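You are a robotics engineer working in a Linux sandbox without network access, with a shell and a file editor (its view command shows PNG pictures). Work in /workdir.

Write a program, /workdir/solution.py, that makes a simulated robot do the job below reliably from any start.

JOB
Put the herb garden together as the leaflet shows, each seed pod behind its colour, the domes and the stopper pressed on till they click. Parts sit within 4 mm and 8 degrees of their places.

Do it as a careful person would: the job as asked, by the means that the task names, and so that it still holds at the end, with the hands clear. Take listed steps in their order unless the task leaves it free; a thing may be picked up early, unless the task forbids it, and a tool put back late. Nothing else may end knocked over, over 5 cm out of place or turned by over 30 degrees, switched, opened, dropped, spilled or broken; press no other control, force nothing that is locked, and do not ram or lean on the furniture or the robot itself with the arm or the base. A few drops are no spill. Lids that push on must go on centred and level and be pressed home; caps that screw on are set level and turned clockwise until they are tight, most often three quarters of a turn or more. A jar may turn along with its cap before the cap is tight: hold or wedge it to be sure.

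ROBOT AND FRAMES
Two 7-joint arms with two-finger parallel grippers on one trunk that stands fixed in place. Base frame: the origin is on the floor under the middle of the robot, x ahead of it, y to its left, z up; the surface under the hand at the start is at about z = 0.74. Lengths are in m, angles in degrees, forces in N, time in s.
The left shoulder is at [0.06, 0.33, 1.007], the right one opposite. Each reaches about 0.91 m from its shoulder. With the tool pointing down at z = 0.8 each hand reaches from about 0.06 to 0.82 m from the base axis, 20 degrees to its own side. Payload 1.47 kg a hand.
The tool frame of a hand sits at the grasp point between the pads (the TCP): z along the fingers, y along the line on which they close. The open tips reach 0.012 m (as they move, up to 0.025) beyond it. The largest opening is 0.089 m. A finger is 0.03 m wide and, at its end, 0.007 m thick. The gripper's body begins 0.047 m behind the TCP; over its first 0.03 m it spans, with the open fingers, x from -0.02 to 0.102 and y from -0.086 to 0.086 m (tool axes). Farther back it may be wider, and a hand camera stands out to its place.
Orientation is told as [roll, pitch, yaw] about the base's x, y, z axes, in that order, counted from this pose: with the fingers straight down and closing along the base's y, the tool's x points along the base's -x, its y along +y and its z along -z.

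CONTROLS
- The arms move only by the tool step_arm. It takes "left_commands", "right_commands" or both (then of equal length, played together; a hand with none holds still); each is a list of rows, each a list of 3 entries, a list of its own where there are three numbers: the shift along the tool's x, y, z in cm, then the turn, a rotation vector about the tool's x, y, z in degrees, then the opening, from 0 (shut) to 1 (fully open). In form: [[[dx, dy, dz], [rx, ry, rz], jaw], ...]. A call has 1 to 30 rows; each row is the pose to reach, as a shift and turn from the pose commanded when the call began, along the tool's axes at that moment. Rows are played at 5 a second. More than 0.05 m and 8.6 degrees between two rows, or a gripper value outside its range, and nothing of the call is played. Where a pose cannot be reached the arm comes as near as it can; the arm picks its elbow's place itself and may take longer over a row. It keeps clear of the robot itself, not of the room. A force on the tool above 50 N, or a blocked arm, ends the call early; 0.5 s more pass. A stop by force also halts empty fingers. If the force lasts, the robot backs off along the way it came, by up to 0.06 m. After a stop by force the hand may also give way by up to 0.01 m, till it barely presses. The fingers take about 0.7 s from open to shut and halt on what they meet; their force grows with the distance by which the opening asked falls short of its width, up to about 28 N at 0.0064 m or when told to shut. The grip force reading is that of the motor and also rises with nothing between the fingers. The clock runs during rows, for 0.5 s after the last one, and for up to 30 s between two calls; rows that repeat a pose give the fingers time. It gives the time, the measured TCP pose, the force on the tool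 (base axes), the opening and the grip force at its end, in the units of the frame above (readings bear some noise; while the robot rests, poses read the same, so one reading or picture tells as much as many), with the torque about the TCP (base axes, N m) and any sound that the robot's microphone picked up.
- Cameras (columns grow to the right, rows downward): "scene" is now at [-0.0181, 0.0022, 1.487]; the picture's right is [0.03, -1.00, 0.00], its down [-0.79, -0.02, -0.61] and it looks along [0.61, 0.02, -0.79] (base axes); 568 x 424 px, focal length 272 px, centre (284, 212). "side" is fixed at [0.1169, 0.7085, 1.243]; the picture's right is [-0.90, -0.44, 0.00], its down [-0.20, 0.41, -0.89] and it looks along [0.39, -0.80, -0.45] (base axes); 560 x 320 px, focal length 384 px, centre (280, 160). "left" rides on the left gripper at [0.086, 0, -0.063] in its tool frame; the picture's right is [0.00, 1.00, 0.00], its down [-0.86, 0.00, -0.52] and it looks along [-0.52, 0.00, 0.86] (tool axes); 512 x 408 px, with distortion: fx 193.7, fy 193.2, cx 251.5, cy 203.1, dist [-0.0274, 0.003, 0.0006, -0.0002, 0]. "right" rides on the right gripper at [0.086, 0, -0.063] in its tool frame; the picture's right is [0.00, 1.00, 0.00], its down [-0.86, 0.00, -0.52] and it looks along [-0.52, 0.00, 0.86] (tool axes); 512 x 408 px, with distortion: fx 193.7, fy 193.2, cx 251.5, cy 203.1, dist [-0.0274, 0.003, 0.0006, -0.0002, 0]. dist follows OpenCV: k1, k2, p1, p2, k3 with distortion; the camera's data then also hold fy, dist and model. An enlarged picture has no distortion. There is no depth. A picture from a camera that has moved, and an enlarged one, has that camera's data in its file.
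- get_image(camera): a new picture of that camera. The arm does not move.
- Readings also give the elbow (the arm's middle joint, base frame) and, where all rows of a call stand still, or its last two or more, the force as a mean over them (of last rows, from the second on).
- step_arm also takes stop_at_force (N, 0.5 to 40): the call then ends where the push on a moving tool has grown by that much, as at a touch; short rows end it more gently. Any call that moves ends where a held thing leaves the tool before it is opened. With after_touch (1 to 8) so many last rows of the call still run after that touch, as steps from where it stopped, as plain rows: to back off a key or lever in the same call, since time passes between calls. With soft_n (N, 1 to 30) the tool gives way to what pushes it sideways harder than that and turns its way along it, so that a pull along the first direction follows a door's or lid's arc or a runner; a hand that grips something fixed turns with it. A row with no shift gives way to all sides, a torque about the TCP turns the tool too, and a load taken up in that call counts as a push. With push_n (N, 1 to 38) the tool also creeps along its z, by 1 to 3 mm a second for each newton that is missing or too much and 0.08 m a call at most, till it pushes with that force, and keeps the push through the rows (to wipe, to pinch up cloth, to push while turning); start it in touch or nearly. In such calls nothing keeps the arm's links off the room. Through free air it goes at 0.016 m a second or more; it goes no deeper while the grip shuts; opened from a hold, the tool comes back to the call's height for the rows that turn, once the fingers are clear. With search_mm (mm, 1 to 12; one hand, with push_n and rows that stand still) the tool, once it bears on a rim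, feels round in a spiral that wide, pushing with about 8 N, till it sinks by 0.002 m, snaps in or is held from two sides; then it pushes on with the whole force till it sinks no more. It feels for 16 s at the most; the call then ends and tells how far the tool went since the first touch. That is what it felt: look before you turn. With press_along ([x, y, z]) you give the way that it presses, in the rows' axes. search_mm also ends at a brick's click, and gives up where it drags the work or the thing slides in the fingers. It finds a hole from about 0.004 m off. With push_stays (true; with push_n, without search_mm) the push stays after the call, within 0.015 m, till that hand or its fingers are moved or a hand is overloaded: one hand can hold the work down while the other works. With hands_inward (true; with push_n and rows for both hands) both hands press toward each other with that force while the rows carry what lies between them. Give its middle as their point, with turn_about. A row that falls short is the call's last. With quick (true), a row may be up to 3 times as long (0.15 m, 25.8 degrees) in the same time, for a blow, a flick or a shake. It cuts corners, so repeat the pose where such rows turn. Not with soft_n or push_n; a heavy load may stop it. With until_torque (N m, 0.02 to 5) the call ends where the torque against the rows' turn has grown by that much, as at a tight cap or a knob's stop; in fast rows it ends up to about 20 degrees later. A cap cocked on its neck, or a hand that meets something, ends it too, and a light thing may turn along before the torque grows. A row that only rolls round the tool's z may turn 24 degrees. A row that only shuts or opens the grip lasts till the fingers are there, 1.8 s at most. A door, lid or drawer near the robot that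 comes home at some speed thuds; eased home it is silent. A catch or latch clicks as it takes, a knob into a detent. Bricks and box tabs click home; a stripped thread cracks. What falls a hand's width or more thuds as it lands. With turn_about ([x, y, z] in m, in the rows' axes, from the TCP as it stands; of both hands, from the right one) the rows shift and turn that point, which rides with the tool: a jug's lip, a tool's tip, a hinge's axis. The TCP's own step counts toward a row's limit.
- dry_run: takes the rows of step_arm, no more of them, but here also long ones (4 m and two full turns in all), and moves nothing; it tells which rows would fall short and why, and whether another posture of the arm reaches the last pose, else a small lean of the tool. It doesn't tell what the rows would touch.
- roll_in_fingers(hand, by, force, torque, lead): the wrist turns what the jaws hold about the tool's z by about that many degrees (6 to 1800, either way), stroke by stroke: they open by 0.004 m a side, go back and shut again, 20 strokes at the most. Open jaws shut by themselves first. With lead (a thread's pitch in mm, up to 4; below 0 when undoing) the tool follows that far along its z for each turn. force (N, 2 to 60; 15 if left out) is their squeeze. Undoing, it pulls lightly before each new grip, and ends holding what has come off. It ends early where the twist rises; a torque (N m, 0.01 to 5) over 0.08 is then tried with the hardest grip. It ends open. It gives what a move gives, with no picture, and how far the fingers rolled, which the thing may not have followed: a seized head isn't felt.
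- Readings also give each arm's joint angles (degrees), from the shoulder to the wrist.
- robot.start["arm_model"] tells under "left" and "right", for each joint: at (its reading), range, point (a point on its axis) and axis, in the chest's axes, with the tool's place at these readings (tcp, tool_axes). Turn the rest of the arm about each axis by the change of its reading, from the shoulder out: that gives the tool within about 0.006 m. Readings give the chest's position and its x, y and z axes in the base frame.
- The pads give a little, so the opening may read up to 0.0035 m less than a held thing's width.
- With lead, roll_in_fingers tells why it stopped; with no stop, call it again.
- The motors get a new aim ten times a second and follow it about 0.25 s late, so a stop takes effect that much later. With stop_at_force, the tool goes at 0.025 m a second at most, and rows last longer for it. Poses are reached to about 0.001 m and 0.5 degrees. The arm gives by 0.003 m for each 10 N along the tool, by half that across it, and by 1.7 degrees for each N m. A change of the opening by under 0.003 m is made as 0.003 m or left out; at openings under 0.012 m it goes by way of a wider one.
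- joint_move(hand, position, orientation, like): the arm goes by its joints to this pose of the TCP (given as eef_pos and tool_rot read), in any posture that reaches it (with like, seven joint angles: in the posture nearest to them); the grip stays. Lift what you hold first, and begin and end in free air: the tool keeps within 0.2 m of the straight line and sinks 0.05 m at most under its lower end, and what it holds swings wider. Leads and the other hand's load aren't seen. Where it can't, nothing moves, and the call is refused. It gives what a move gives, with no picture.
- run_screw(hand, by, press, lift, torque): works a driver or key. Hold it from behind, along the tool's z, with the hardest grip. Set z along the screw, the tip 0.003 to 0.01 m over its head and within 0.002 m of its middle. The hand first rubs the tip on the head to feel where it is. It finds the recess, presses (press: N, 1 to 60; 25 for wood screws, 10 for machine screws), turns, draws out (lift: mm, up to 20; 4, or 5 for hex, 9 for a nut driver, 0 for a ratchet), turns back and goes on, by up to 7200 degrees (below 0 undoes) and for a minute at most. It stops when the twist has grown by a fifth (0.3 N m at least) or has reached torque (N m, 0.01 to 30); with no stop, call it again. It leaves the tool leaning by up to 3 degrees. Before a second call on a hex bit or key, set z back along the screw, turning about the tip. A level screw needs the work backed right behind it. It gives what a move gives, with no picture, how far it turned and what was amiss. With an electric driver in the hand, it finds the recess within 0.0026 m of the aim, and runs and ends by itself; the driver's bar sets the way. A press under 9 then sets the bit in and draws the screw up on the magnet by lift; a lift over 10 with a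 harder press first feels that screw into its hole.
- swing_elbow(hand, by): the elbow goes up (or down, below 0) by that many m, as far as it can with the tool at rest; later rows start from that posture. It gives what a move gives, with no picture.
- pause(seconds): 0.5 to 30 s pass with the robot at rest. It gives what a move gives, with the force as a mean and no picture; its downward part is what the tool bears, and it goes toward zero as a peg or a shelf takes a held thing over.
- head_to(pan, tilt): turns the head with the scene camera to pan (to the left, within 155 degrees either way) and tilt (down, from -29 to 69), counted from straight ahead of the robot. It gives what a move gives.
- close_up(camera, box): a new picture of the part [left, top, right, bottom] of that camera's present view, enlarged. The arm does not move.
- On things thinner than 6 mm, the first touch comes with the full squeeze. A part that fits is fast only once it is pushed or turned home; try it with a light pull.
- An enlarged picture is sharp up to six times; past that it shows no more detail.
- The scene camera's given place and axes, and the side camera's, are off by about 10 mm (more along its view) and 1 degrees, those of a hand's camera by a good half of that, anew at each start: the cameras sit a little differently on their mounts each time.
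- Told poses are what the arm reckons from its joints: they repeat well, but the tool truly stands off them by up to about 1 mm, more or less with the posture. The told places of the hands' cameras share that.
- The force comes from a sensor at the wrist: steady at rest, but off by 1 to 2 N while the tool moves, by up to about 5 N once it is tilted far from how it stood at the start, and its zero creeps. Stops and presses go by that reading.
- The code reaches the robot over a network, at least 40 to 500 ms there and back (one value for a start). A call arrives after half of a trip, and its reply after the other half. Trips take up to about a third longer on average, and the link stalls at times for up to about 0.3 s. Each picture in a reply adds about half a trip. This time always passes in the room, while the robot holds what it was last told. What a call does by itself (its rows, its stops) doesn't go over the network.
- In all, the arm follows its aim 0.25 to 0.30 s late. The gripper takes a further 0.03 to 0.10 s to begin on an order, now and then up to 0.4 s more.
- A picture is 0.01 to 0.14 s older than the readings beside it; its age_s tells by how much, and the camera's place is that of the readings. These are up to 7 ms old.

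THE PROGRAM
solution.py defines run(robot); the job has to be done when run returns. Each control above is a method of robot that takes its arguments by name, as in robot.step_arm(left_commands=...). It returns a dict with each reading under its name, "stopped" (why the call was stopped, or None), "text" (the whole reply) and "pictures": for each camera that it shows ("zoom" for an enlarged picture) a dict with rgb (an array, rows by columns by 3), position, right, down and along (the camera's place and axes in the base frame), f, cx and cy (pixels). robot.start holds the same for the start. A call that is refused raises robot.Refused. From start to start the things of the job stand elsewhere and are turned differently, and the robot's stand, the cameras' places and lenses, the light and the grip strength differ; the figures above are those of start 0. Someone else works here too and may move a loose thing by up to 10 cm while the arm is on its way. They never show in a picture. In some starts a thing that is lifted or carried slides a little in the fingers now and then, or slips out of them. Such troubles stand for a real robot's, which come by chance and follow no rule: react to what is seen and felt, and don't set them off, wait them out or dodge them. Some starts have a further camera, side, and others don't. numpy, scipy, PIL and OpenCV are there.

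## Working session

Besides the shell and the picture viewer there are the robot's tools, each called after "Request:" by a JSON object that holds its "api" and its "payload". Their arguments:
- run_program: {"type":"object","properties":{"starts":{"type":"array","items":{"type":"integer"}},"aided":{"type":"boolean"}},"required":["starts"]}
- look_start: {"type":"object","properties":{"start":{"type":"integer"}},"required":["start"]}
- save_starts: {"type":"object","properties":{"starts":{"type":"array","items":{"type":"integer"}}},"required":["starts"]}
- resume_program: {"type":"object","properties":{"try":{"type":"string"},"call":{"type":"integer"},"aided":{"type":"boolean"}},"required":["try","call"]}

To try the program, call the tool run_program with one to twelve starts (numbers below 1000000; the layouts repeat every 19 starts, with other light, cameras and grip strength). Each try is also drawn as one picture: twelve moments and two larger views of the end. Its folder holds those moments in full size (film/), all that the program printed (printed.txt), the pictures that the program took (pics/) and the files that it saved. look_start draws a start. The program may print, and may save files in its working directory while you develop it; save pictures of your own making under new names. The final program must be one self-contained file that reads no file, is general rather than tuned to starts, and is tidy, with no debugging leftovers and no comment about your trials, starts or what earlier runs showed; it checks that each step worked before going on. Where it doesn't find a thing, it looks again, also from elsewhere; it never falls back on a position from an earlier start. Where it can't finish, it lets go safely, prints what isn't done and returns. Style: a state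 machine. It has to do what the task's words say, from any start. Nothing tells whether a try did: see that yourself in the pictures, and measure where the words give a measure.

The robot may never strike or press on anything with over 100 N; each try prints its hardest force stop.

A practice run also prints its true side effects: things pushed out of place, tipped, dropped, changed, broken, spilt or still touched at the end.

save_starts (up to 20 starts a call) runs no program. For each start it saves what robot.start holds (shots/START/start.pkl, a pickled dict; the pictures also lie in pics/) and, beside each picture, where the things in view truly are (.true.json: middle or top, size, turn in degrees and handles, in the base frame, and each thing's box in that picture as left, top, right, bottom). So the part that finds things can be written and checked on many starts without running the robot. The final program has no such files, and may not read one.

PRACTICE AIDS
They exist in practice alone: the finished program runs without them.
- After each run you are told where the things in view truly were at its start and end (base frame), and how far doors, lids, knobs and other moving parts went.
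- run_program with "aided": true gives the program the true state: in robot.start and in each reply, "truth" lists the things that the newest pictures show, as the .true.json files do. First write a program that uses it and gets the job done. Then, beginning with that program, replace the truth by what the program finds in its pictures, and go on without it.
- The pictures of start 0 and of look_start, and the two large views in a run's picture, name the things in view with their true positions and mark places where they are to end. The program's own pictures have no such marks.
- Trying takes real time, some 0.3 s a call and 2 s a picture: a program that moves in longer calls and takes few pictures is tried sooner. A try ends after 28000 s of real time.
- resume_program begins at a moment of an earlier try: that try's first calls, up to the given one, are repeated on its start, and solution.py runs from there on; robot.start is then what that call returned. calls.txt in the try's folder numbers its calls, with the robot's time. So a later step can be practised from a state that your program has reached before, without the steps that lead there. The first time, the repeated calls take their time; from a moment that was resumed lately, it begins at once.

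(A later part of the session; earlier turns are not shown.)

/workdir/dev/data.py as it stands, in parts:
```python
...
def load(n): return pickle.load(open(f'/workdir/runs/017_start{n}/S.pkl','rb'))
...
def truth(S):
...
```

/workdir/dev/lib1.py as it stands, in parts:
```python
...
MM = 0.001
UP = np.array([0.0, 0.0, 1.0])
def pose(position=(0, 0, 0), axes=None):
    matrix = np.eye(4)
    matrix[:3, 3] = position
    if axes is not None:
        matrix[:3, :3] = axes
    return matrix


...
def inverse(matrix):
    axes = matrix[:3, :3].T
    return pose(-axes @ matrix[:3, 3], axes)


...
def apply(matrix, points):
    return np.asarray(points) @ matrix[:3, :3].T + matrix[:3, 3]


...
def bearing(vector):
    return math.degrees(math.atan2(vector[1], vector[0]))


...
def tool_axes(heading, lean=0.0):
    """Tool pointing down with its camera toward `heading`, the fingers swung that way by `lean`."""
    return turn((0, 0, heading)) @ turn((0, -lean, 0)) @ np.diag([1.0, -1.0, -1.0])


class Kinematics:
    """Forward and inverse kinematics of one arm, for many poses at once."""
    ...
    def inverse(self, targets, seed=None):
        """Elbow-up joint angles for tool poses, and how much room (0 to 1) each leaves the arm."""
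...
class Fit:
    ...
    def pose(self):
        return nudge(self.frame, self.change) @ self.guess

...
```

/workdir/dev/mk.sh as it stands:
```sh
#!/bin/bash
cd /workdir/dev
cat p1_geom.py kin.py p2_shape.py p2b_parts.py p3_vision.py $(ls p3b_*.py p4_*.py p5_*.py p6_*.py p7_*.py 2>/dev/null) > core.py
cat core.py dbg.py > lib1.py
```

```bash
cd /workdir/dev; cat p3_vision.py p4_hand.py dbg.py data.py
```

```text
# ----------------------------------------------------------------------------------------------
# Fitting shapes to pictures
# ----------------------------------------------------------------------------------------------


def camera_pose(picture):
    axes = np.array([picture["right"], picture["down"], picture["along"]]).T
    return pose(picture["position"], Rotation.from_matrix(axes).as_matrix())


class View:
    """An enlarged picture of a hand's camera, with the hand as it stood."""

    DIRECTIONS = 8

    def __init__(self, picture, hand):
        self.told = camera_pose(picture)
        self.focal, self.centre = picture["f"], np.array([picture["cx"], picture["cy"]])
        self.hand, self.tool, self.opening = hand, hand.pose, hand.opening
        self.image = cv2.GaussianBlur(picture["rgb"].astype(np.float32), (0, 0), 1.0)
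        self.size = np.array(self.image.shape[1::-1])
        self.slopes = [cv2.Sobel(self.image, -1, a, 1 - a, scale=1 / 8) for a in (1, 0)]
        self.noise = max(0.3, float(np.percentile(length(self.slopes[0]), 35)))
        self.edge_maps = {}

    @property
    def camera(self):
        return self.told @ self.hand.mount

    def pixels(self, points):
        """Where points given in the camera's frame show in the picture."""
        return self.centre + self.focal * points[..., :2] / np.maximum(points[..., 2:], 0.01)

    def project(self, points):
        return self.pixels(apply(inverse(self.camera), points))

    def contains(self, pixels, margin=4):
        return ((pixels >= margin) & (pixels < self.size - 1 - margin)).all(-1)

    def cast(self, pixels, height):
        """Where the rays through pixels meet the level plane at a height."""
        rays = np.insert((np.asarray(pixels) - self.centre) / self.focal, 2, 1.0, axis=-1) @ self.camera[:3, :3].T
        return self.camera[:3, 3] + rays * ((height - self.camera[2, 3]) / np.minimum(rays[..., 2:], -0.05))

    def scale(self, point):
        """Pixels to the metre at a point."""
        return self.focal / max(0.05, apply(inverse(self.camera), point)[2])

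    def edge_map(self, radius):
        """For each direction, how clear an edge across it lies within so many pixels."""
        if radius not in self.edge_maps:
            if radius == 0:
                angles = np.arange(self.DIRECTIONS) * math.pi / self.DIRECTIONS
                across = np.array([length(math.cos(a) * self.slopes[0] + math.sin(a) * self.slopes[1])
                                   for a in angles])
                clean = np.maximum(across - np.roll(across, self.DIRECTIONS // 2, 0) - self.noise, 0)
                nearby = np.array([cv2.dilate(layer, np.ones((3, 3))) for layer in across])
                maps = clean / (clean + 3 * self.noise) * (across / (nearby + 1e-6)) ** 4
            else:
                disc = cv2.getStructuringElement(cv2.MORPH_ELLIPSE, (2 * radius + 1,) * 2)
                wide = [cv2.dilate(layer, disc) for layer in self.edge_map(0)]
                maps = np.array([cv2.GaussianBlur(layer, (0, 0), 0.6 * radius) for layer in wide])
            self.edge_maps[radius] = maps.astype(np.float32)
        return self.edge_maps[radius]

    def edge_points(self, shape, placed, others=(), count=300):
        """A placed shape's edge points that are in sight, with their pixels and the edges' normals."""
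        to_camera = inverse(self.camera)
        local = to_camera @ placed
        eye = inverse(local)[:3, 3]
        points, tangents = shape.outline(eye, 5 / self.scale(apply(placed, shape.middle)))
        seen = apply(local, points)
        index = np.flatnonzero(self.contains(self.pixels(seen)) & (seen[:, 2] > 0.03))
        index = index[np.unique(np.linspace(0, len(index) - 1, min(len(index), 2 * count)).astype(int))]
        for other, place in [(shape, placed), (finger_shape(self.opening), self.tool), *others]:
            if not other.clear and len(index):
                index = index[~hidden(seen[index], apply(to_camera @ place, other.triangles))]
        index = index[::max(1, round(len(index) / count))]
        pixels = self.pixels(seen[index])
        along = unit(self.pixels(apply(local, points[index] + 1e-4 * tangents[index])) - pixels)
        return points[index], pixels, along[:, ::-1] * (-1, 1)

    def nearest_edges(self, pixels, normals, reach):
        """The picture's edges within reach along the normals: their pixels and how clear they are."""
        steps = np.arange(-reach - 1.5, reach + 1.6, 0.5)
        profile = 0
        for aside in (-2, 0, 2):
            spots = (pixels + aside * normals[:, ::-1] * (-1, 1))[:, None] + steps[:, None] * normals[:, None]
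            profile += cv2.remap(self.image, spots.astype(np.float32), None, cv2.INTER_LINEAR,
                                 borderMode=cv2.BORDER_REPLICATE) / 3
        slope = length(profile[:, 4:] - profile[:, :-4]) / 2
        before, here, after = slope[:, :-2], slope[:, 1:-1], slope[:, 2:]
        strength = np.maximum(here - self.noise, 0)
        strength = strength / (strength + 2 * self.noise) * ((here >= before) & (here > after))
        offset = steps[3:-3] + 0.25 * (before - after) / np.minimum(before - 2 * here + after, -1e-6)
        best = np.arange(len(pixels)), (strength * np.exp(-(steps[3:-3] / reach) ** 2)).argmax(1)
        return pixels + np.clip(offset[best], -reach, reach)[:, None] * normals, strength[best]


def nudge(frame, changes):
    """Motions of the base frame for changes (mm and degrees, last axis) counted in `frame`."""
    motion = np.tile(np.eye(4), changes.shape[:-1] + (1, 1))
    motion[..., :3, :3], motion[..., :3, 3] = turn(changes[..., 3:]), MM * changes[..., :3]
    return frame @ motion @ inverse(frame)


class Fit:
    """A shape fitted to views, starting from a guess.

    `spread` holds the guess's likely errors along and about the axes of `frame` (mm, degrees;
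    0 where it is known).  `others` are placed shapes that may stand in the way.
    """

    def __init__(self, views, shape, guess, spread, frame=None, others=()):
        self.views, self.shape, self.guess, self.others = views, shape, guess, others
        self.spread = np.array(spread, float)
        self.frame = guess if frame is None else frame
        self.change = np.zeros(6)
        self.quality, self.count, self.matches = 0.0, 0, []
        self.search()
        for reach in (0.7 * MM, 0.45 * MM, 0.45 * MM):
            self.refine(reach)

    @property
    def pose(self):
        return nudge(self.frame, self.change) @ self.guess

    def pixels(self, view, points, changes):
        local = inverse(view.camera) @ nudge(self.frame, changes) @ self.guess
        return view.pixels(points @ np.swapaxes(local[..., :3, :3], -1, -2) + local[..., None, :3, 3])

    def search(self):
        """Tries many poses on the edge maps, then ever closer round the best ones."""
        random = np.random.default_rng(0)
        lever = np.array([1.0] * 3 + [math.radians(self.shape.radius / MM) * 0.7] * 3)
        widest = (self.spread * lever).max()
        grain = max(0.4, widest / 5)
        changes = random.normal(size=(int(np.clip(1500 * widest, 1500, 6000)), 6)) * self.spread
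        changes[0] = 0
        while True:
            score, total = np.zeros(len(changes)), 0
            for view in self.views:
                points, _, normals = view.edge_points(self.shape, self.pose, self.others, 120)
                radius = grain * MM * view.scale(apply(self.pose, self.shape.middle))
                maps = view.edge_map(2 ** int(np.clip(round(math.log2(radius) - 0.5), 0, 4)))
                direction = np.arctan2(normals[:, 1], normals[:, 0]) * view.DIRECTIONS / math.pi
                spots = np.clip(self.pixels(view, points, changes).round(), 0, view.size - 1).astype(int)
                score += maps[direction.round().astype(int) % view.DIRECTIONS, spots[..., 1], spots[..., 0]].sum(1)
                total += len(points)
            score = score / max(total, 1) - 0.004 * ((changes / (self.spread + 1e-9)) ** 2).sum(1)
            best = changes[np.argsort(-score)[:40]]
            self.change = best[0]
            if grain < 0.2:
                return
            steps = random.normal(size=(40, 40, 6)) * np.minimum(0.8 * grain / lever, 0.5 * self.spread)
            steps[0] = 0
            changes = (best + steps).reshape(-1, 6)
            grain *= 0.55

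    def refine(self, reach):
        """Pairs the shape's edges with the nearest in the pictures and solves for the pose."""
        self.matches = []
        for view in self.views:
            points, pixels, normals = view.edge_points(self.shape, self.pose, self.others)
            if len(points):
                span = max(1.5, reach * view.scale(apply(self.pose, self.shape.middle)))
                self.matches.append((view, points, normals, span, *view.nearest_edges(pixels, normals, span)))
        if not self.matches:
            return
        clearness = np.concatenate([match[-1] for match in self.matches])
        for _ in range(4):
            trials = self.change + 0.01 * np.vstack([np.zeros(6), np.diag(self.spread)])
            gaps = np.hstack([((self.pixels(view, points, trials) - found) * normals).sum(-1) / span
                              for view, points, normals, span, found, _ in self.matches])
            slopes = (gaps[1:] - gaps[0]) / 0.01
            weighted = slopes * clearness / (1 + (gaps[0] / 0.35) ** 2) * 1.5
            prior = self.change / (self.spread + 1e-9)
            self.change = self.change - self.spread * np.linalg.solve(
                weighted @ slopes.T + np.eye(6), weighted @ gaps[0] + prior)
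        self.count = len(clearness)
        self.quality = float((clearness * np.exp(-(gaps[0] / 0.7) ** 2)).mean())


# ----------------------------------------------------------------------------------------------
# The hands
# ----------------------------------------------------------------------------------------------


class Setback(Exception):
    """A step did not work out."""


class Hand:
    """One arm with its gripper and camera."""

    FLIP = np.diag([-1.0, 1.0, -1.0])

    def __init__(self, robot, side):
        self.robot, self.side, start = robot, side, robot.start
        self.arm = Kinematics(start["arm_model"][side], pose(start["chest position"], np.array(start["chest axes"]).T))
        self.read(start)
        picture = start["pictures"][side]
        self.lens = inverse(self.pose) @ camera_pose(picture)
        self.focal, self.centre = picture["f"], np.array([picture["cx"], picture["cy"]])
        self.size = np.array(picture["rgb"].shape[1::-1])
        self.mount, self.calibrated = np.eye(4), False
        self.jaw = FULL_OPENING

    def read(self, reply):
        angles = Rotation.from_euler("xyz", reply[self.side + "_tool_rot"], degrees=True)
        self.pose = pose(reply[self.side + "_eef_pos"], angles.as_matrix() @ self.FLIP)
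        self.joints = np.array(reply[self.side + "_joint angles"])
        self.force = np.array(reply[self.side + "_force"])
        self.opening = reply[self.side + "_grip_width"]
        self.stopped, self.heard = reply.get("stopped"), str(reply.get("heard", ""))

    def move(self, target=None, jaw=None, step=0.04, rest=1, **options):
        """Goes straight to a pose, in rows no longer than `step`, and rests there for some rows."""
        target = self.pose if target is None else target
        self.jaw = self.jaw if jaw is None else min(jaw, FULL_OPENING)
        way = inverse(self.pose) @ target
        shift, twist = way[:3, 3], turn_vector(way[:3, :3])
        count = max(1, math.ceil(length(shift) / step), math.ceil(length(twist) / 8))
        shares = np.minimum(np.arange(1, count + rest + 1) / count, 1)[:30]
        rows = [[(100 * share * shift).tolist(), (share * twist).tolist(), self.jaw / FULL_OPENING] for share in shares]
        self.read(self.robot.step_arm(**{self.side + "_commands": rows}, **options))
        if count > 30 and not self.stopped:
            self.move(target, None, step, rest, **options)

    def swing(self, target, joints):
        """Goes to a pose by the joints, into the posture nearest to the given one."""
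        angles = Rotation.from_matrix(target[:3, :3] @ self.FLIP).as_euler("xyz", degrees=True)
        self.read(self.robot.joint_move(hand=self.side, position=target[:3, 3].tolist(),
                                        orientation=angles.tolist(), like=joints.tolist()))

    def picture(self, box):
        reply = self.robot.close_up(camera=self.side, box=[int(round(edge)) for edge in box])
        return View(reply["pictures"]["zoom"], self)

    def look(self, point, radius):
        """An enlarged picture of what lies round a point."""
        seen = apply(inverse(self.pose @ self.lens @ self.mount), point)
        depth = max(seen[2], 0.03)
        half = np.clip(2 * self.focal * radius / depth / self.size[1], 1 / 6, 1) * self.size / 2
        middle = np.clip(self.centre + self.focal * seen[:2] / depth, half, self.size - half)
        return self.picture([*(middle - half), *(middle + half)])




# ---- dev helpers
def overlay(view, things, sc=1, colour=(255,0,0), others=(), gamma=1.0):
    im=np.clip(view.image,0,255); im=(255*(im/255)**gamma).astype('u1')
    im=cv2.resize(im,None,fx=sc,fy=sc,interpolation=cv2.INTER_CUBIC)
    for shape,T in things:
        P,uv,n=view.edge_points(shape,T,others)
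        for u,v in uv: cv2.circle(im,(int(((u+.5)*sc-.5)*16),int(((v+.5)*sc-.5)*16)),12,colour,-1,cv2.LINE_AA,4)
    return im
def sheet(ims,cols,name):
    h=max(i.shape[0] for i in ims); w=max(i.shape[1] for i in ims)
    M=np.zeros(((len(ims)+cols-1)//cols*h,cols*w,3),np.uint8)
    for k,i in enumerate(ims): M[k//cols*h:k//cols*h+i.shape[0],k%cols*w:k%cols*w+i.shape[1]]=i
    cv2.imwrite(name,M[...,::-1])
class FakeHand:
    def __init__(s,pose_,opening,mount): s.pose,s.opening,s.mount=pose_,opening,mount
from lib1 import *
import pickle,time,sys
np.set_printoptions(precision=2,suppress=True,linewidth=190)
NS=(1,5,6,8,11,12,13,14,15,16,17,18)
def load(n): return pickle.load(open(f'/workdir/runs/017_start{n}/S.pkl','rb'))
def views(S,pre,hands=None):
    out=[]
    for k,p in S.items():
        if k.startswith(pre):
            h=FakeHand(p['T'],p['w'],np.eye(4)); h.side=p['side']; h.lens=S['lens'][h.side]; v=View(p,h); v.name=k; out.append(v)
    return out
def truth(S):
    out=[]
    for t in S['truth']:
        n=t['name']; x,y,z=t['centre']; f=t['foot_top_z'][0]; T=flat_pose(x,y,f,t['yaw'])
        if 'tray' in n or 'leaf' in n: continue
        if 'tank' in n: T=T@flat_pose(0,-0.0145,0)
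        if 'grow lamp' in n: T=T@flat_pose(0,0.0455,0)
        if 'post' in n: T=flat_pose(x,y,z,t['yaw']+90)@pose((0.095,0,0),np.array([[0,0,-1],[1,0,0],[0,-1,0.]]))
        key={'herb':'tank','filter':'filter','net':'basket','sprouting':'dome','filler':'stopper','lamp':'post'}.get(n.split()[0], n.split()[1] if n.startswith('grow') else n.split()[0])
        out.append((key,T))
    return out
```

```bash
cd /workdir/dev; cat g1.py; echo ------; cat x1.py x2.py; echo -----; cat c1.py; cat mont.py; ls ../runs/017_start14 ../runs/017_start14/pics; head -c 1500 ../ov.txt
```

```text
import pickle
def run(robot):
    S={}; H={s:Hand(robot,s) for s in ('left','right')}
    cu=robot.close_up
    class Rb:
        def __getattr__(s,k): return getattr(robot,k)
        def close_up(s,**kw):
            r=cu(**kw); s.last=r; return r
    rb=Rb()
    for h in H.values(): h.robot=rb
    def keep(h,name): S[name]=dict(rb.last['pictures']['zoom'],T=h.pose,w=h.opening,side=h.side)
    def jump(h,T):
        q,room=h.arm.inverse([T])
        if room[0]<0: return False
        h.swing(T,q[0]); h.move(); return True
    for s,h in H.items():
        if h.pose[2,3]<1.07: h.move(raised(h.pose,1.07-h.pose[2,3]))
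    for k,(yl,yr) in enumerate([(0.42,-0.14),(0.14,-0.42)]):
        order=[('left',yl),('right',yr)][::1 if k==0 else -1]
        for s,y in order: jump(H[s],pose((0.41,y,1.10),tool_axes(0,32)))
        for s,y in order: H[s].picture([96,0,416,256]); keep(H[s],f'ov_{s}{k}'); S.setdefault('leaf',[]).extend(t for t in rb.last['truth'] if 'leaflet' in t['name'])
    S['truth']=robot.start['truth']; S['lens']={s:h.lens for s,h in H.items()}
    jump(H['right'],pose((0.35,-0.45,1.1),tool_axes(0)))
    h=H['left']; t=[t for t in robot.start['truth'] if t['name']=='grow deck'][0]; p=np.array(t['centre']); b=bearing(p-h.arm.shoulder)
    for i,(hd,lean,d) in enumerate([(0,25,0.30),(-90,0,0.28),(-150,0,0.28),(150,0,0.28),(90,0,0.28),(0,0,0.22)]):
        R=tool_axes(b+hd,lean); C=R@h.lens[:3,:3]; al=C@np.array([0,-math.sin(0.25),math.cos(0.25)])
        if jump(h,pose(p-d*al-R@h.lens[:3,3],R)): h.look(p,0.13); keep(h,f'deck{i}')
    for j in (0.03,0.0):
        h.move(jaw=j,rest=3); h.look(apply(h.pose,[0,0,0.01]),0.035); keep(h,f'fing{j}')
    pickle.dump(S,open('S.pkl','wb'))
------

import pickle, time
CAM=pose((0.0862,0,-0.0638),np.array([[0,-0.85593,-0.51709],[1,0,0],[0,-0.51709,0.85593]]))
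class Arm:
    def __init__(s,robot,side):
        s.robot=robot; s.side=side; s.take(robot.start); s.jaw=1.0 if s.w>0.085 else (0 if s.g>15 else s.w/FULL_OPENING)
        d=robot.start; d=d if 'arm_model' in d else pickle.load(open('/workdir/shots/0/start.pkl','rb'))
        s.K=Kinematics(d['arm_model'][side],pose(d['chest position'],np.array(d['chest axes']).T))
    def take(s,r):
        s.r=r; s.T=pose(r[s.side+'_eef_pos'],Rotation.from_euler('xyz',r[s.side+'_tool_rot'],degrees=True).as_matrix()@np.diag([-1,1,-1.])); s.q=np.array(r[s.side+'_joint angles'])
        s.F=np.array(r[s.side+'_force']); s.M=np.array(r[s.side+'_moment']); s.w=r[s.side+'_grip_width']; s.g=r[s.side+'_grip_force']
    def go(s,T=None,jaw=None,v=0.04,w=8.0,hold=0,**kw):
        T=s.T if T is None else T
        if jaw is not None: s.jaw=jaw
        for it in range(4):
            D=inverse(s.T)@T; d=D[:3,3]; rv=turn_vector(D[:3,:3])
            n=int(max(1,np.ceil(np.linalg.norm(d)/v),np.ceil(np.linalg.norm(rv)/w)))
            rows=[[list(map(float,d*100*k/n)),list(map(float,rv*k/n)),s.jaw] for k in range(1,min(n,30)+1)]
            rows+=[rows[-1]]*min(hold,30-len(rows))
            r=s.robot.step_arm(**{s.side+'_commands':rows},**kw); s.take(r)
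            if n<=30 or r['stopped']: break
        return r
    def jump(s,T):
        q,room=s.K.inverse([T])
        rot=Rotation.from_matrix(T[:3,:3]@np.diag([-1,1,-1.])).as_euler('xyz',degrees=True)
        r=s.robot.joint_move(hand=s.side,position=T[:3,3].tolist(),orientation=rot.tolist(),like=q[0].tolist()); s.take(r); s.plan=(q[0].round(),room.round(2))
        return r
    def say(s,tag,full=False):
        print(f"{tag:14s} t{s.r['time_s']:.1f} p{(s.T[:3,3]*1000).round(1)} rot{s.r[s.side+'_tool_rot']} F{s.F} M{s.M} w{s.w*1000:.1f} g{s.g} stop={s.r['stopped']}", {k:v for k,v in s.r.items() if 'sound' in k or 'hear' in k})
        if full: print('   TEXT',s.r['text'], list(s.r))
    def snap(s,target,half,name,store):
        v=apply(inverse(s.T@CAM),target); u=251.5+193.7*v[0]/v[2]; w=203.1+193.2*v[1]/v[2]
        h=max(34,193.7*half/v[2])
        b=[int(max(0,u-h*1.25)),int(max(0,w-h)),int(min(512,u+h*1.25)),int(min(408,w+h))]
        r=s.robot.close_up(camera=s.side,box=b)
        pic=r['pictures']['zoom']; store[name]=dict(pic,T=s.T,box=b,side=s.side,w=s.w,truth=r.get('truth'),keys=list(r))
        return r
TRUTH=pickle.load(open('/workdir/dev/truth0.pkl','rb'))
def TR(name,i=0): return [t for t in TRUTH if t['name']==name][i]
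def foot(name,i=0,yaw=None):
    t=TR(name,i); return flat_pose(t['centre'][0],t['centre'][1],0.744,t['yaw'] if yaw is None else yaw)
TANKP=flat_pose(.568,-.0705,.74,-90.2)
def site(xy,z): return apply(TANKP,np.array([*xy,z])*MM)
S={}
def pick(a,p,heading,width,lean=0,extra=0.02,tag=''):
    """p: point of finger tips"""
    R=tool_axes(heading,lean); T=pose(p-R[:,2]*tip_reach(width),R)
    a.go(jaw=min(1,(width+extra)/FULL_OPENING)); a.jump(raised(T,0.1)); a.go(raised(T,0.03),hold=1); a.snap(p,0.04,tag+'pre',S)
    a.go(T,v=0.015,hold=1); a.say(tag+' at')
    a.go(jaw=0,hold=2); a.say(tag+' shut'); a.snap(p,0.04,tag+'shut',S)
    G=a.T.copy()
    a.go(raised(T,0.12),hold=2); a.say(tag+' up'); a.snap(p+UP*0.12,0.04,tag+'up',S)
    return G
def put(a,T,width,press=None,tag='',clear=0.1,pre=0.02,search=None):
    a.jump(raised(T,clear)); a.go(raised(T,pre),hold=2); a.go(raised(T,pre),hold=2); a.say(tag+' over'); a.snap(T[:3,3]-0.03*UP,0.05,tag+'over',S)
    a.go(raised(T,-0.008),v=0.003,stop_at_force=4); a.say(tag+' touch'); print('   dz',((a.T-T)[:3,3]*1000).round(1))
    a.snap(T[:3,3]-0.03*UP,0.05,tag+'touch',S)
    if press:
        kw=dict(search_mm=search) if search else {}
        a.go(hold=10,push_n=press,press_along=list(map(float,a.T[:3,:3].T@-UP)),**kw); a.say(tag+' press',True); print('   dz',((a.T-T)[:3,3]*1000).round(1))
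        a.snap(T[:3,3]-0.03*UP,0.05,tag+'press',S)
    a.go(jaw=min(1,(width+0.015)/FULL_OPENING),hold=1); a.say(tag+' open')
    a.go(raised(a.T,0.06)); r=a.snap(T[:3,3]-0.03*UP,0.05,tag+'done',S)
    print([(t['name'],t['centre'],t['yaw'],t['tilt'],t['foot_top_z']) for t in r['truth']])
    a.go(raised(a.T,0.05))
def press(a,forces,tag):
    for n in forces:
        a.go(hold=7,push_n=n,soft_n=1.5,press_along=list(map(float,a.T[:3,:3].T@-UP)))
        a.say(f'  {tag} {n}N'); x=[k for k in a.r['text'].split('\n') if not k.startswith(('left_','right_','chest','head','time','left joints','right joints'))]
        if x: print(x, [k for k in a.r if not k.startswith(('left_','right_'))])
def put2(a,T,width,forces=(),tag='',clear=0.1,pre=0.02,look=None,over=0.012):
    look=T[:3,3]-0.03*UP if look is None else look
    a.jump(raised(T,clear)); a.go(raised(T,pre),hold=2); a.go(raised(T,pre),hold=2); a.say(tag+' over'); a.snap(look,0.05,tag+'over',S)
    a.go(raised(T,-over),v=0.003,stop_at_force=3); a.say(tag+' touch'); print('   dz',((a.T-T)[:3,3]*1000).round(1))
    a.snap(look,0.05,tag+'touch',S)
    if forces:
        press(a,forces,tag);  print('   dz',((a.T-T)[:3,3]*1000).round(1))
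        a.snap(look,0.05,tag+'press',S)
        a.go(hold=7,push_n=1,soft_n=1.5,press_along=list(map(float,a.T[:3,:3].T@-UP))); a.say('relax')
    a.go(jaw=min(1,(width+0.015)/FULL_OPENING),hold=1); a.say(tag+' open')
    a.go(shifted(a.T,-0.06*a.T[:3,2])); r=a.snap(look,0.05,tag+'done',S)
    print([(t['name'],t['centre'],t['yaw'],t['tilt'],t['foot_top_z']) for t in r['truth'] if t['centre'][2]>0.78 and t['name'][:3]not in('her','net') or t['name'].endswith('tank')])
    a.go(raised(a.T,0.05))
-----
from data import *
pts={'tank':[(40,-10,3),(90,10,3)],'filter':[(0,0,52)],'deck':[(-110,20,14),(70,30,14),(40,-10,14)],'basket':[(19,0,40),(-19,0,40),(0,19,40)],'dome':[(8,8,20),(-8,-8,20)],'stopper':[(0,0,21)],'post':[(0,-8,40),(0,-8,150)],'lamp':[(50,-77,14),(-50,-77,14)],
 'basil':[(9,0,56),(-9,0,56)],'chive':[(9,0,56),(-9,0,56)],'thyme':[(9,0,56),(-9,0,56)]}
acc={}
def lc(c):
    l=np.log(np.asarray(c,float)+4); return np.stack([l[...,0]-l[...,1],l[...,2]-l[...,1],l.mean(-1)],-1)
for n in NS:
    S=load(n); row=[]
    for v in views(S,'ov'):
        L=lc(v.image); g=np.stack(np.meshgrid(np.arange(0,512,4),np.arange(0,410,4)),-1).reshape(-1,2); P=v.cast(g,0.74); m=(P[:,0]>0.4)&(abs(P[:,1])<0.6)
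        c=L[g[m,1],g[m,0]]; c=c[(c[:,1]<-0.15)]; c=c[c[:,2]>np.median(c[:,2])]; wood=np.median(c,0); row.append(wood)
        for k,T in truth(S):
            q=list(pts[k])
            for p in q:
                u=v.project(apply(T,np.array(p)*MM))
                if v.contains(u,10) and u[1]<370: acc.setdefault(k,[]).append(L[int(u[1]),int(u[0])]-wood)
            if k in('deck','lamp'):
                u=v.project(apply(T,np.array((40,90,0) if k=='deck' else (60,-20,0))*MM))
                if v.contains(u,10): acc.setdefault('tray',[]).append(L[int(u[1]),int(u[0])]-wood)
    print(n,*row)
for k,a in acc.items(): print(f'{k:8s}',len(a),*np.percentile(a,[10,50,90],axis=0).T)
import sys,cv2,numpy as np
# usage: mont.py out cols scale files...
out,cols,sc=sys.argv[1],int(sys.argv[2]),float(sys.argv[3])
ims=[]
for f in sys.argv[4:]:
    im=cv2.imread(f); im=cv2.resize(im,None,fx=sc,fy=sc,interpolation=cv2.INTER_AREA if sc<1 else cv2.INTER_CUBIC)
    cv2.putText(im,f.split('/')[-1][:-4],(3,14),0,0.5,(0,0,255),1); ims.append(im)
h=max(i.shape[0] for i in ims); w=max(i.shape[1] for i in ims)
rows=(len(ims)+cols-1)//cols
M=np.zeros((rows*h,cols*w,3),np.uint8)
for k,i in enumerate(ims): M[k//cols*h:k//cols*h+i.shape[0],k%cols*w:k%cols*w+i.shape[1]]=i
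cv2.imwrite(out,M)
../runs/017_start14:
S.pkl
calls.txt
film
film.png
pics
printed.txt
solution.py

../runs/017_start14/pics:
000_left.json
000_left.png
000_right.json
000_right.png
000_scene.json
000_scene.png
000_side.json
000_side.png
008_zoom.json
008_zoom.png
009_zoom.json
009_zoom.png
015_zoom.json
015_zoom.png
016_zoom.json
016_zoom.png
023_zoom.json
023_zoom.png
027_zoom.json
027_zoom.png
031_zoom.json
031_zoom.png
035_zoom.json
035_zoom.png
039_zoom.json
039_zoom.png
042_zoom.json
042_zoom.png
045_zoom.json
045_zoom.png
048_zoom.json
048_zoom.png
0 ['scene', 'right', 'left', 'side'] (424, 568, 3) [0.3857, 0.068, 1.0635] [0.4814, -0.3258, 1.0003] [0.1, 0.2, 0.2] [0.3, 0.1, -0.1] [0.0, 0.0001, 1.0072] [1.5, 52.4]
    basil seed pod [0.388, -0.4, 0.772] [0.028, 0.028, 0.056] -91.0 0 [0.744, 0.8]
    brown parts tray [0.51, -0.372, 0.747] [0.28, 0.33, 0.014] -91.0 0 [0.74, 0.754]
    chive seed pod [0.389, -0.275, 0.772] [0.028, 0.028, 0.056] -91.0 0 [0.744, 0.8]
    filler stopper [0.457, -0.429, 0.755] [0.025, 0.025, 0.022] -91.0 0 [0.744, 0.765]
    filter cartridge [0.623, 0.33, 0.77] [0.032, 0.032, 0.052] -87.0 0 [0.744, 0.796]
    grow deck [0.519, 0.191, 0.76] [0.27, 0.118, 0.032] 3.0 0 [0.744, 0.776]
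    grow lamp [0.54, -0.393, 0.761] [0.2, 0.118, 0.034] 179.0 0 [0.744, 0.778]
    herb garden tank [0.582, -0.07, 0.775] [0.27, 0.147, 0.07] -90.0 0 [0.74, 0.81]
    lamp post [0.509, -0.484, 0.752] [0.024, 0.016, 0.19] -91.0 90 [0.744, 0.76]
    net basket [0.396, 0.317, 0.766] [0.045, 0.045, 0.044] -87.0 0 [0.744, 0.788]
    net basket [0.472, 0.321, 0.766] [0.045, 0.045, 0.044] -87.0 0 [0.744, 0.788]
    net basket [0.548, 0.326, 0.766] [0.045, 0.045, 0.044] -87.0 0 [0.744, 0.788]
    sprouting dome [0.466, -0.273, 0.761] [0.044, 0.044, 0.034] -91.0 0 [0.744, 0.778]
    sprouting dome [0.556, -0.274, 0.761] [0.044, 0.044, 0.034] -91.0 0 [0.744, 0.778]
    sprouting dome [0.633, -0.275, 0.761] [0.044, 0.044, 0.034] -91.0 0 [0.744, 0.778]
    thyme seed pod [0.388, -0.337, 0.772] [0.028, 0.028, 0.056] -91.0 0 [0.744
```

View /workdir/start0/pics/000_scene.png

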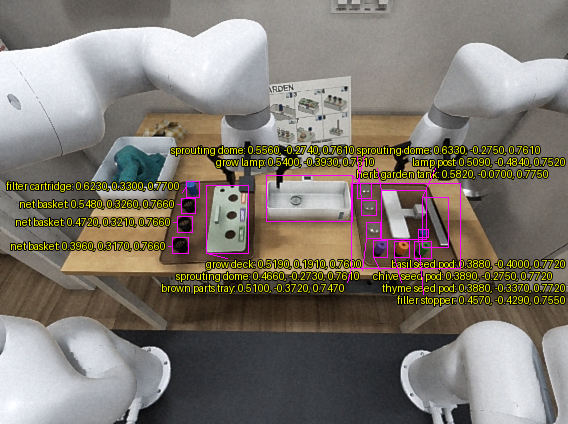

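```bash
cd /workdir/dev; ./mk.sh; python mont.py /tmp/a.png 2 1.3 ../runs/017_start14/pics/{008,016,015,009}_zoom.png; python mont.py /tmp/b.png 2 1.3 ../runs/017_start6/pics/{008,016,015,009}_zoom.png; ls ../runs/017_start6/pics | head -30; cat ../runs/017_start14/calls.txt | head -30
```

```text
000_left.json
000_left.png
000_right.json
000_right.png
000_scene.json
000_scene.png
000_side.json
000_side.png
007_zoom.json
007_zoom.png
008_zoom.json
008_zoom.png
014_zoom.json
014_zoom.png
015_zoom.json
015_zoom.png
022_zoom.json
022_zoom.png
025_zoom.json
025_zoom.png
029_zoom.json
029_zoom.png
033_zoom.json
033_zoom.png
036_zoom.json
036_zoom.png
040_zoom.json
040_zoom.png
043_zoom.json
043_zoom.png
1 1.2 s step_arm
2 5.0 s joint_move
3 6.4 s step_arm
4 11.1 s joint_move
5 12.6 s step_arm
6 13.0 s close_up
7 13.6 s close_up
8 16.3 s joint_move
9 17.7 s step_arm
10 20.3 s joint_move
11 21.7 s step_arm
12 22.2 s close_up
13 22.9 s close_up
14 24.9 s joint_move
15 26.3 s step_arm
16 28.5 s joint_move
17 29.9 s step_arm
18 30.3 s close_up
19 33.5 s joint_move
20 35.0 s step_arm
21 35.5 s close_up
22 38.0 s joint_move
23 39.3 s step_arm
24 39.8 s close_up
25 47.0 s joint_move
26 48.4 s step_arm
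27 48.8 s close_up
28 51.3 s joint_move
29 52.7 s step_arm
30 53.1 s close_up[ WARN:0@0.016] global loadsave.cpp:275 findDecoder imread_('../runs/017_start6/pics/016_zoom.png'): can't open/read file: check file path/integrity
Traceback (most recent call last):
  File "/workdir/dev/mont.py", line 6, in <module>
    im=cv2.imread(f); im=cv2.resize(im,None,fx=sc,fy=sc,interpolation=cv2.INTER_AREA if sc<1 else cv2.INTER_CUBIC)
                         ~~~~~~~~~~^^^^^^^^^^^^^^^^^^^^^^^^^^^^^^^^^^^^^^^^^^^^^^^^^^^^^^^^^^^^^^^^^^^^^^^^^^^^^^^
cv2.error: OpenCV(4.12.0) /io/opencv/modules/imgproc/src/resize.cpp:4208: error: (-215:Assertion failed) !ssize.empty() in function 'resize'
```

View /tmp/a.png

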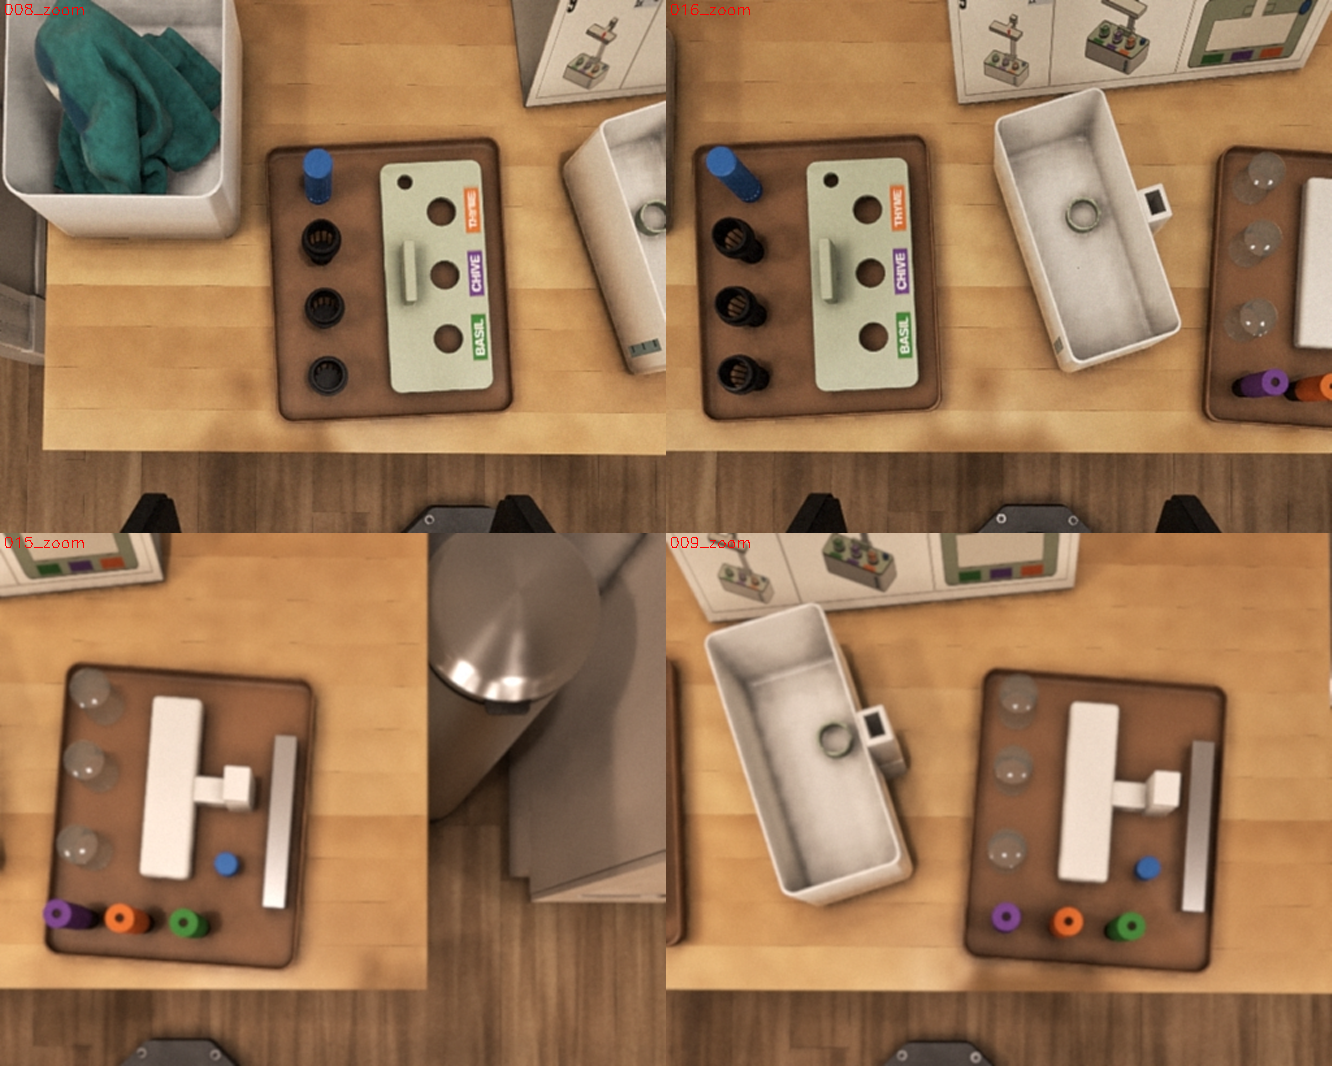

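```bash
cd /workdir/dev
cat > t_reach.py <<'E'
from data import *
d=pickle.load(open('/workdir/shots/0/start.pkl','rb'))
K={s:Kinematics(d['arm_model'][s],pose(d['chest position'],np.array(d['chest axes']).T)) for s in ('left','right')}
import json,glob
for n in range(19):
    f=sorted(glob.glob(f'/workdir/shots/{n}/pics/*scene.true.json'))[0]; tr=json.load(open(f)); tr=tr if isinstance(tr,list) else tr['things']
    T=dict(truth({'truth':tr})); out=[]
    if 'tank' not in T: continue
    G=T['tank']
    for side,name,p in [('left','b-',(-75,-10,80+22)),('left','b+',(75,-10,102)),('right','d-',(-75,-10,112)),('right','d+',(75,-10,112)),('right','st',(112,31,99))]:
        P=apply(G,np.array(p)*MM); b=bearing(P-K[side].shoulder); r=[]
        for L in (0,10,20,30):
            q,room=K[side].inverse([pose(P+h*UP,tool_axes(b,L)) for h in (0,0.06)]); r.append(room.min())
        out.append(f'{name} '+'/'.join(f'{x:.1f}' for x in r) if r[0]<0.6 else '')
    P=T['filter'][:3,3]+0.056*UP; b=bearing(P-K['left'].shoulder)
    print(n,G[:2,3],round(bearing(G[:3,0])),*out,'filter',K['left'].inverse([pose(P,tool_axes(b,0))])[1])
E
python t_reach.py
```

```text
0 [ 0.57 -0.07] -90  b+ 0.3/1.0/1.0/1.0    filter [1.]
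1 [0.51 0.14] 22    d+ -1.0/0.6/1.0/1.0 st -1.0/-1.0/0.5/1.0 filter [1.]
2 [0.53 0.12] 166   d- -0.1/0.8/1.0/1.0   filter [1.]
3 [0.51 0.11] 178   d- 0.1/0.9/1.0/1.0   filter [1.]
4 [0.55 0.06] -3    d+ 0.4/1.0/1.0/1.0 st -1.0/0.3/0.9/1.0 filter [1.]
5 [0.53 0.02] -38      filter [1.]
6 [ 0.54 -0.12] -12  b+ -1.0/0.3/1.0/1.0    filter [1.]
7 [0.59 0.03] 178 b- 0.5/1.0/1.0/1.0  d- -1.0/0.6/1.0/1.0   filter [1.]
8 [0.56 0.01] 173   d- 0.6/1.0/1.0/1.0   filter [1.]
9 [0.55 0.06] -16     st -1.0/0.7/1.0/1.0 filter [1.]
10 [ 0.53 -0.09] 10  b+ 0.4/1.0/1.0/1.0    filter [1.]
11 [0.52 0.05] 142      filter [1.]
12 [ 0.52 -0.01] 9     st 0.5/1.0/1.0/1.0 filter [1.]
13 [ 0.53 -0.06] 35      filter [1.]
14 [0.66 0.04] -162 b- -1.0/0.6/1.0/1.0  d- -1.0/-1.0/0.1/0.8   filter [0.66]
15 [ 0.61 -0.03] 17  b+ -1.0/0.6/1.0/1.0  d+ 0.1/0.9/1.0/1.0 st -1.0/0.2/0.9/1.0 filter [1.]
16 [0.53 0.07] -174   d- 0.3/1.0/1.0/1.0   filter [1.]
17 [0.53 0.07] 2    d+ 0.5/1.0/1.0/1.0 st -1.0/0.4/1.0/1.0 filter [1.]
18 [0.52 0.04] -1     st 0.1/0.8/1.0/1.0 filter [1.]
```

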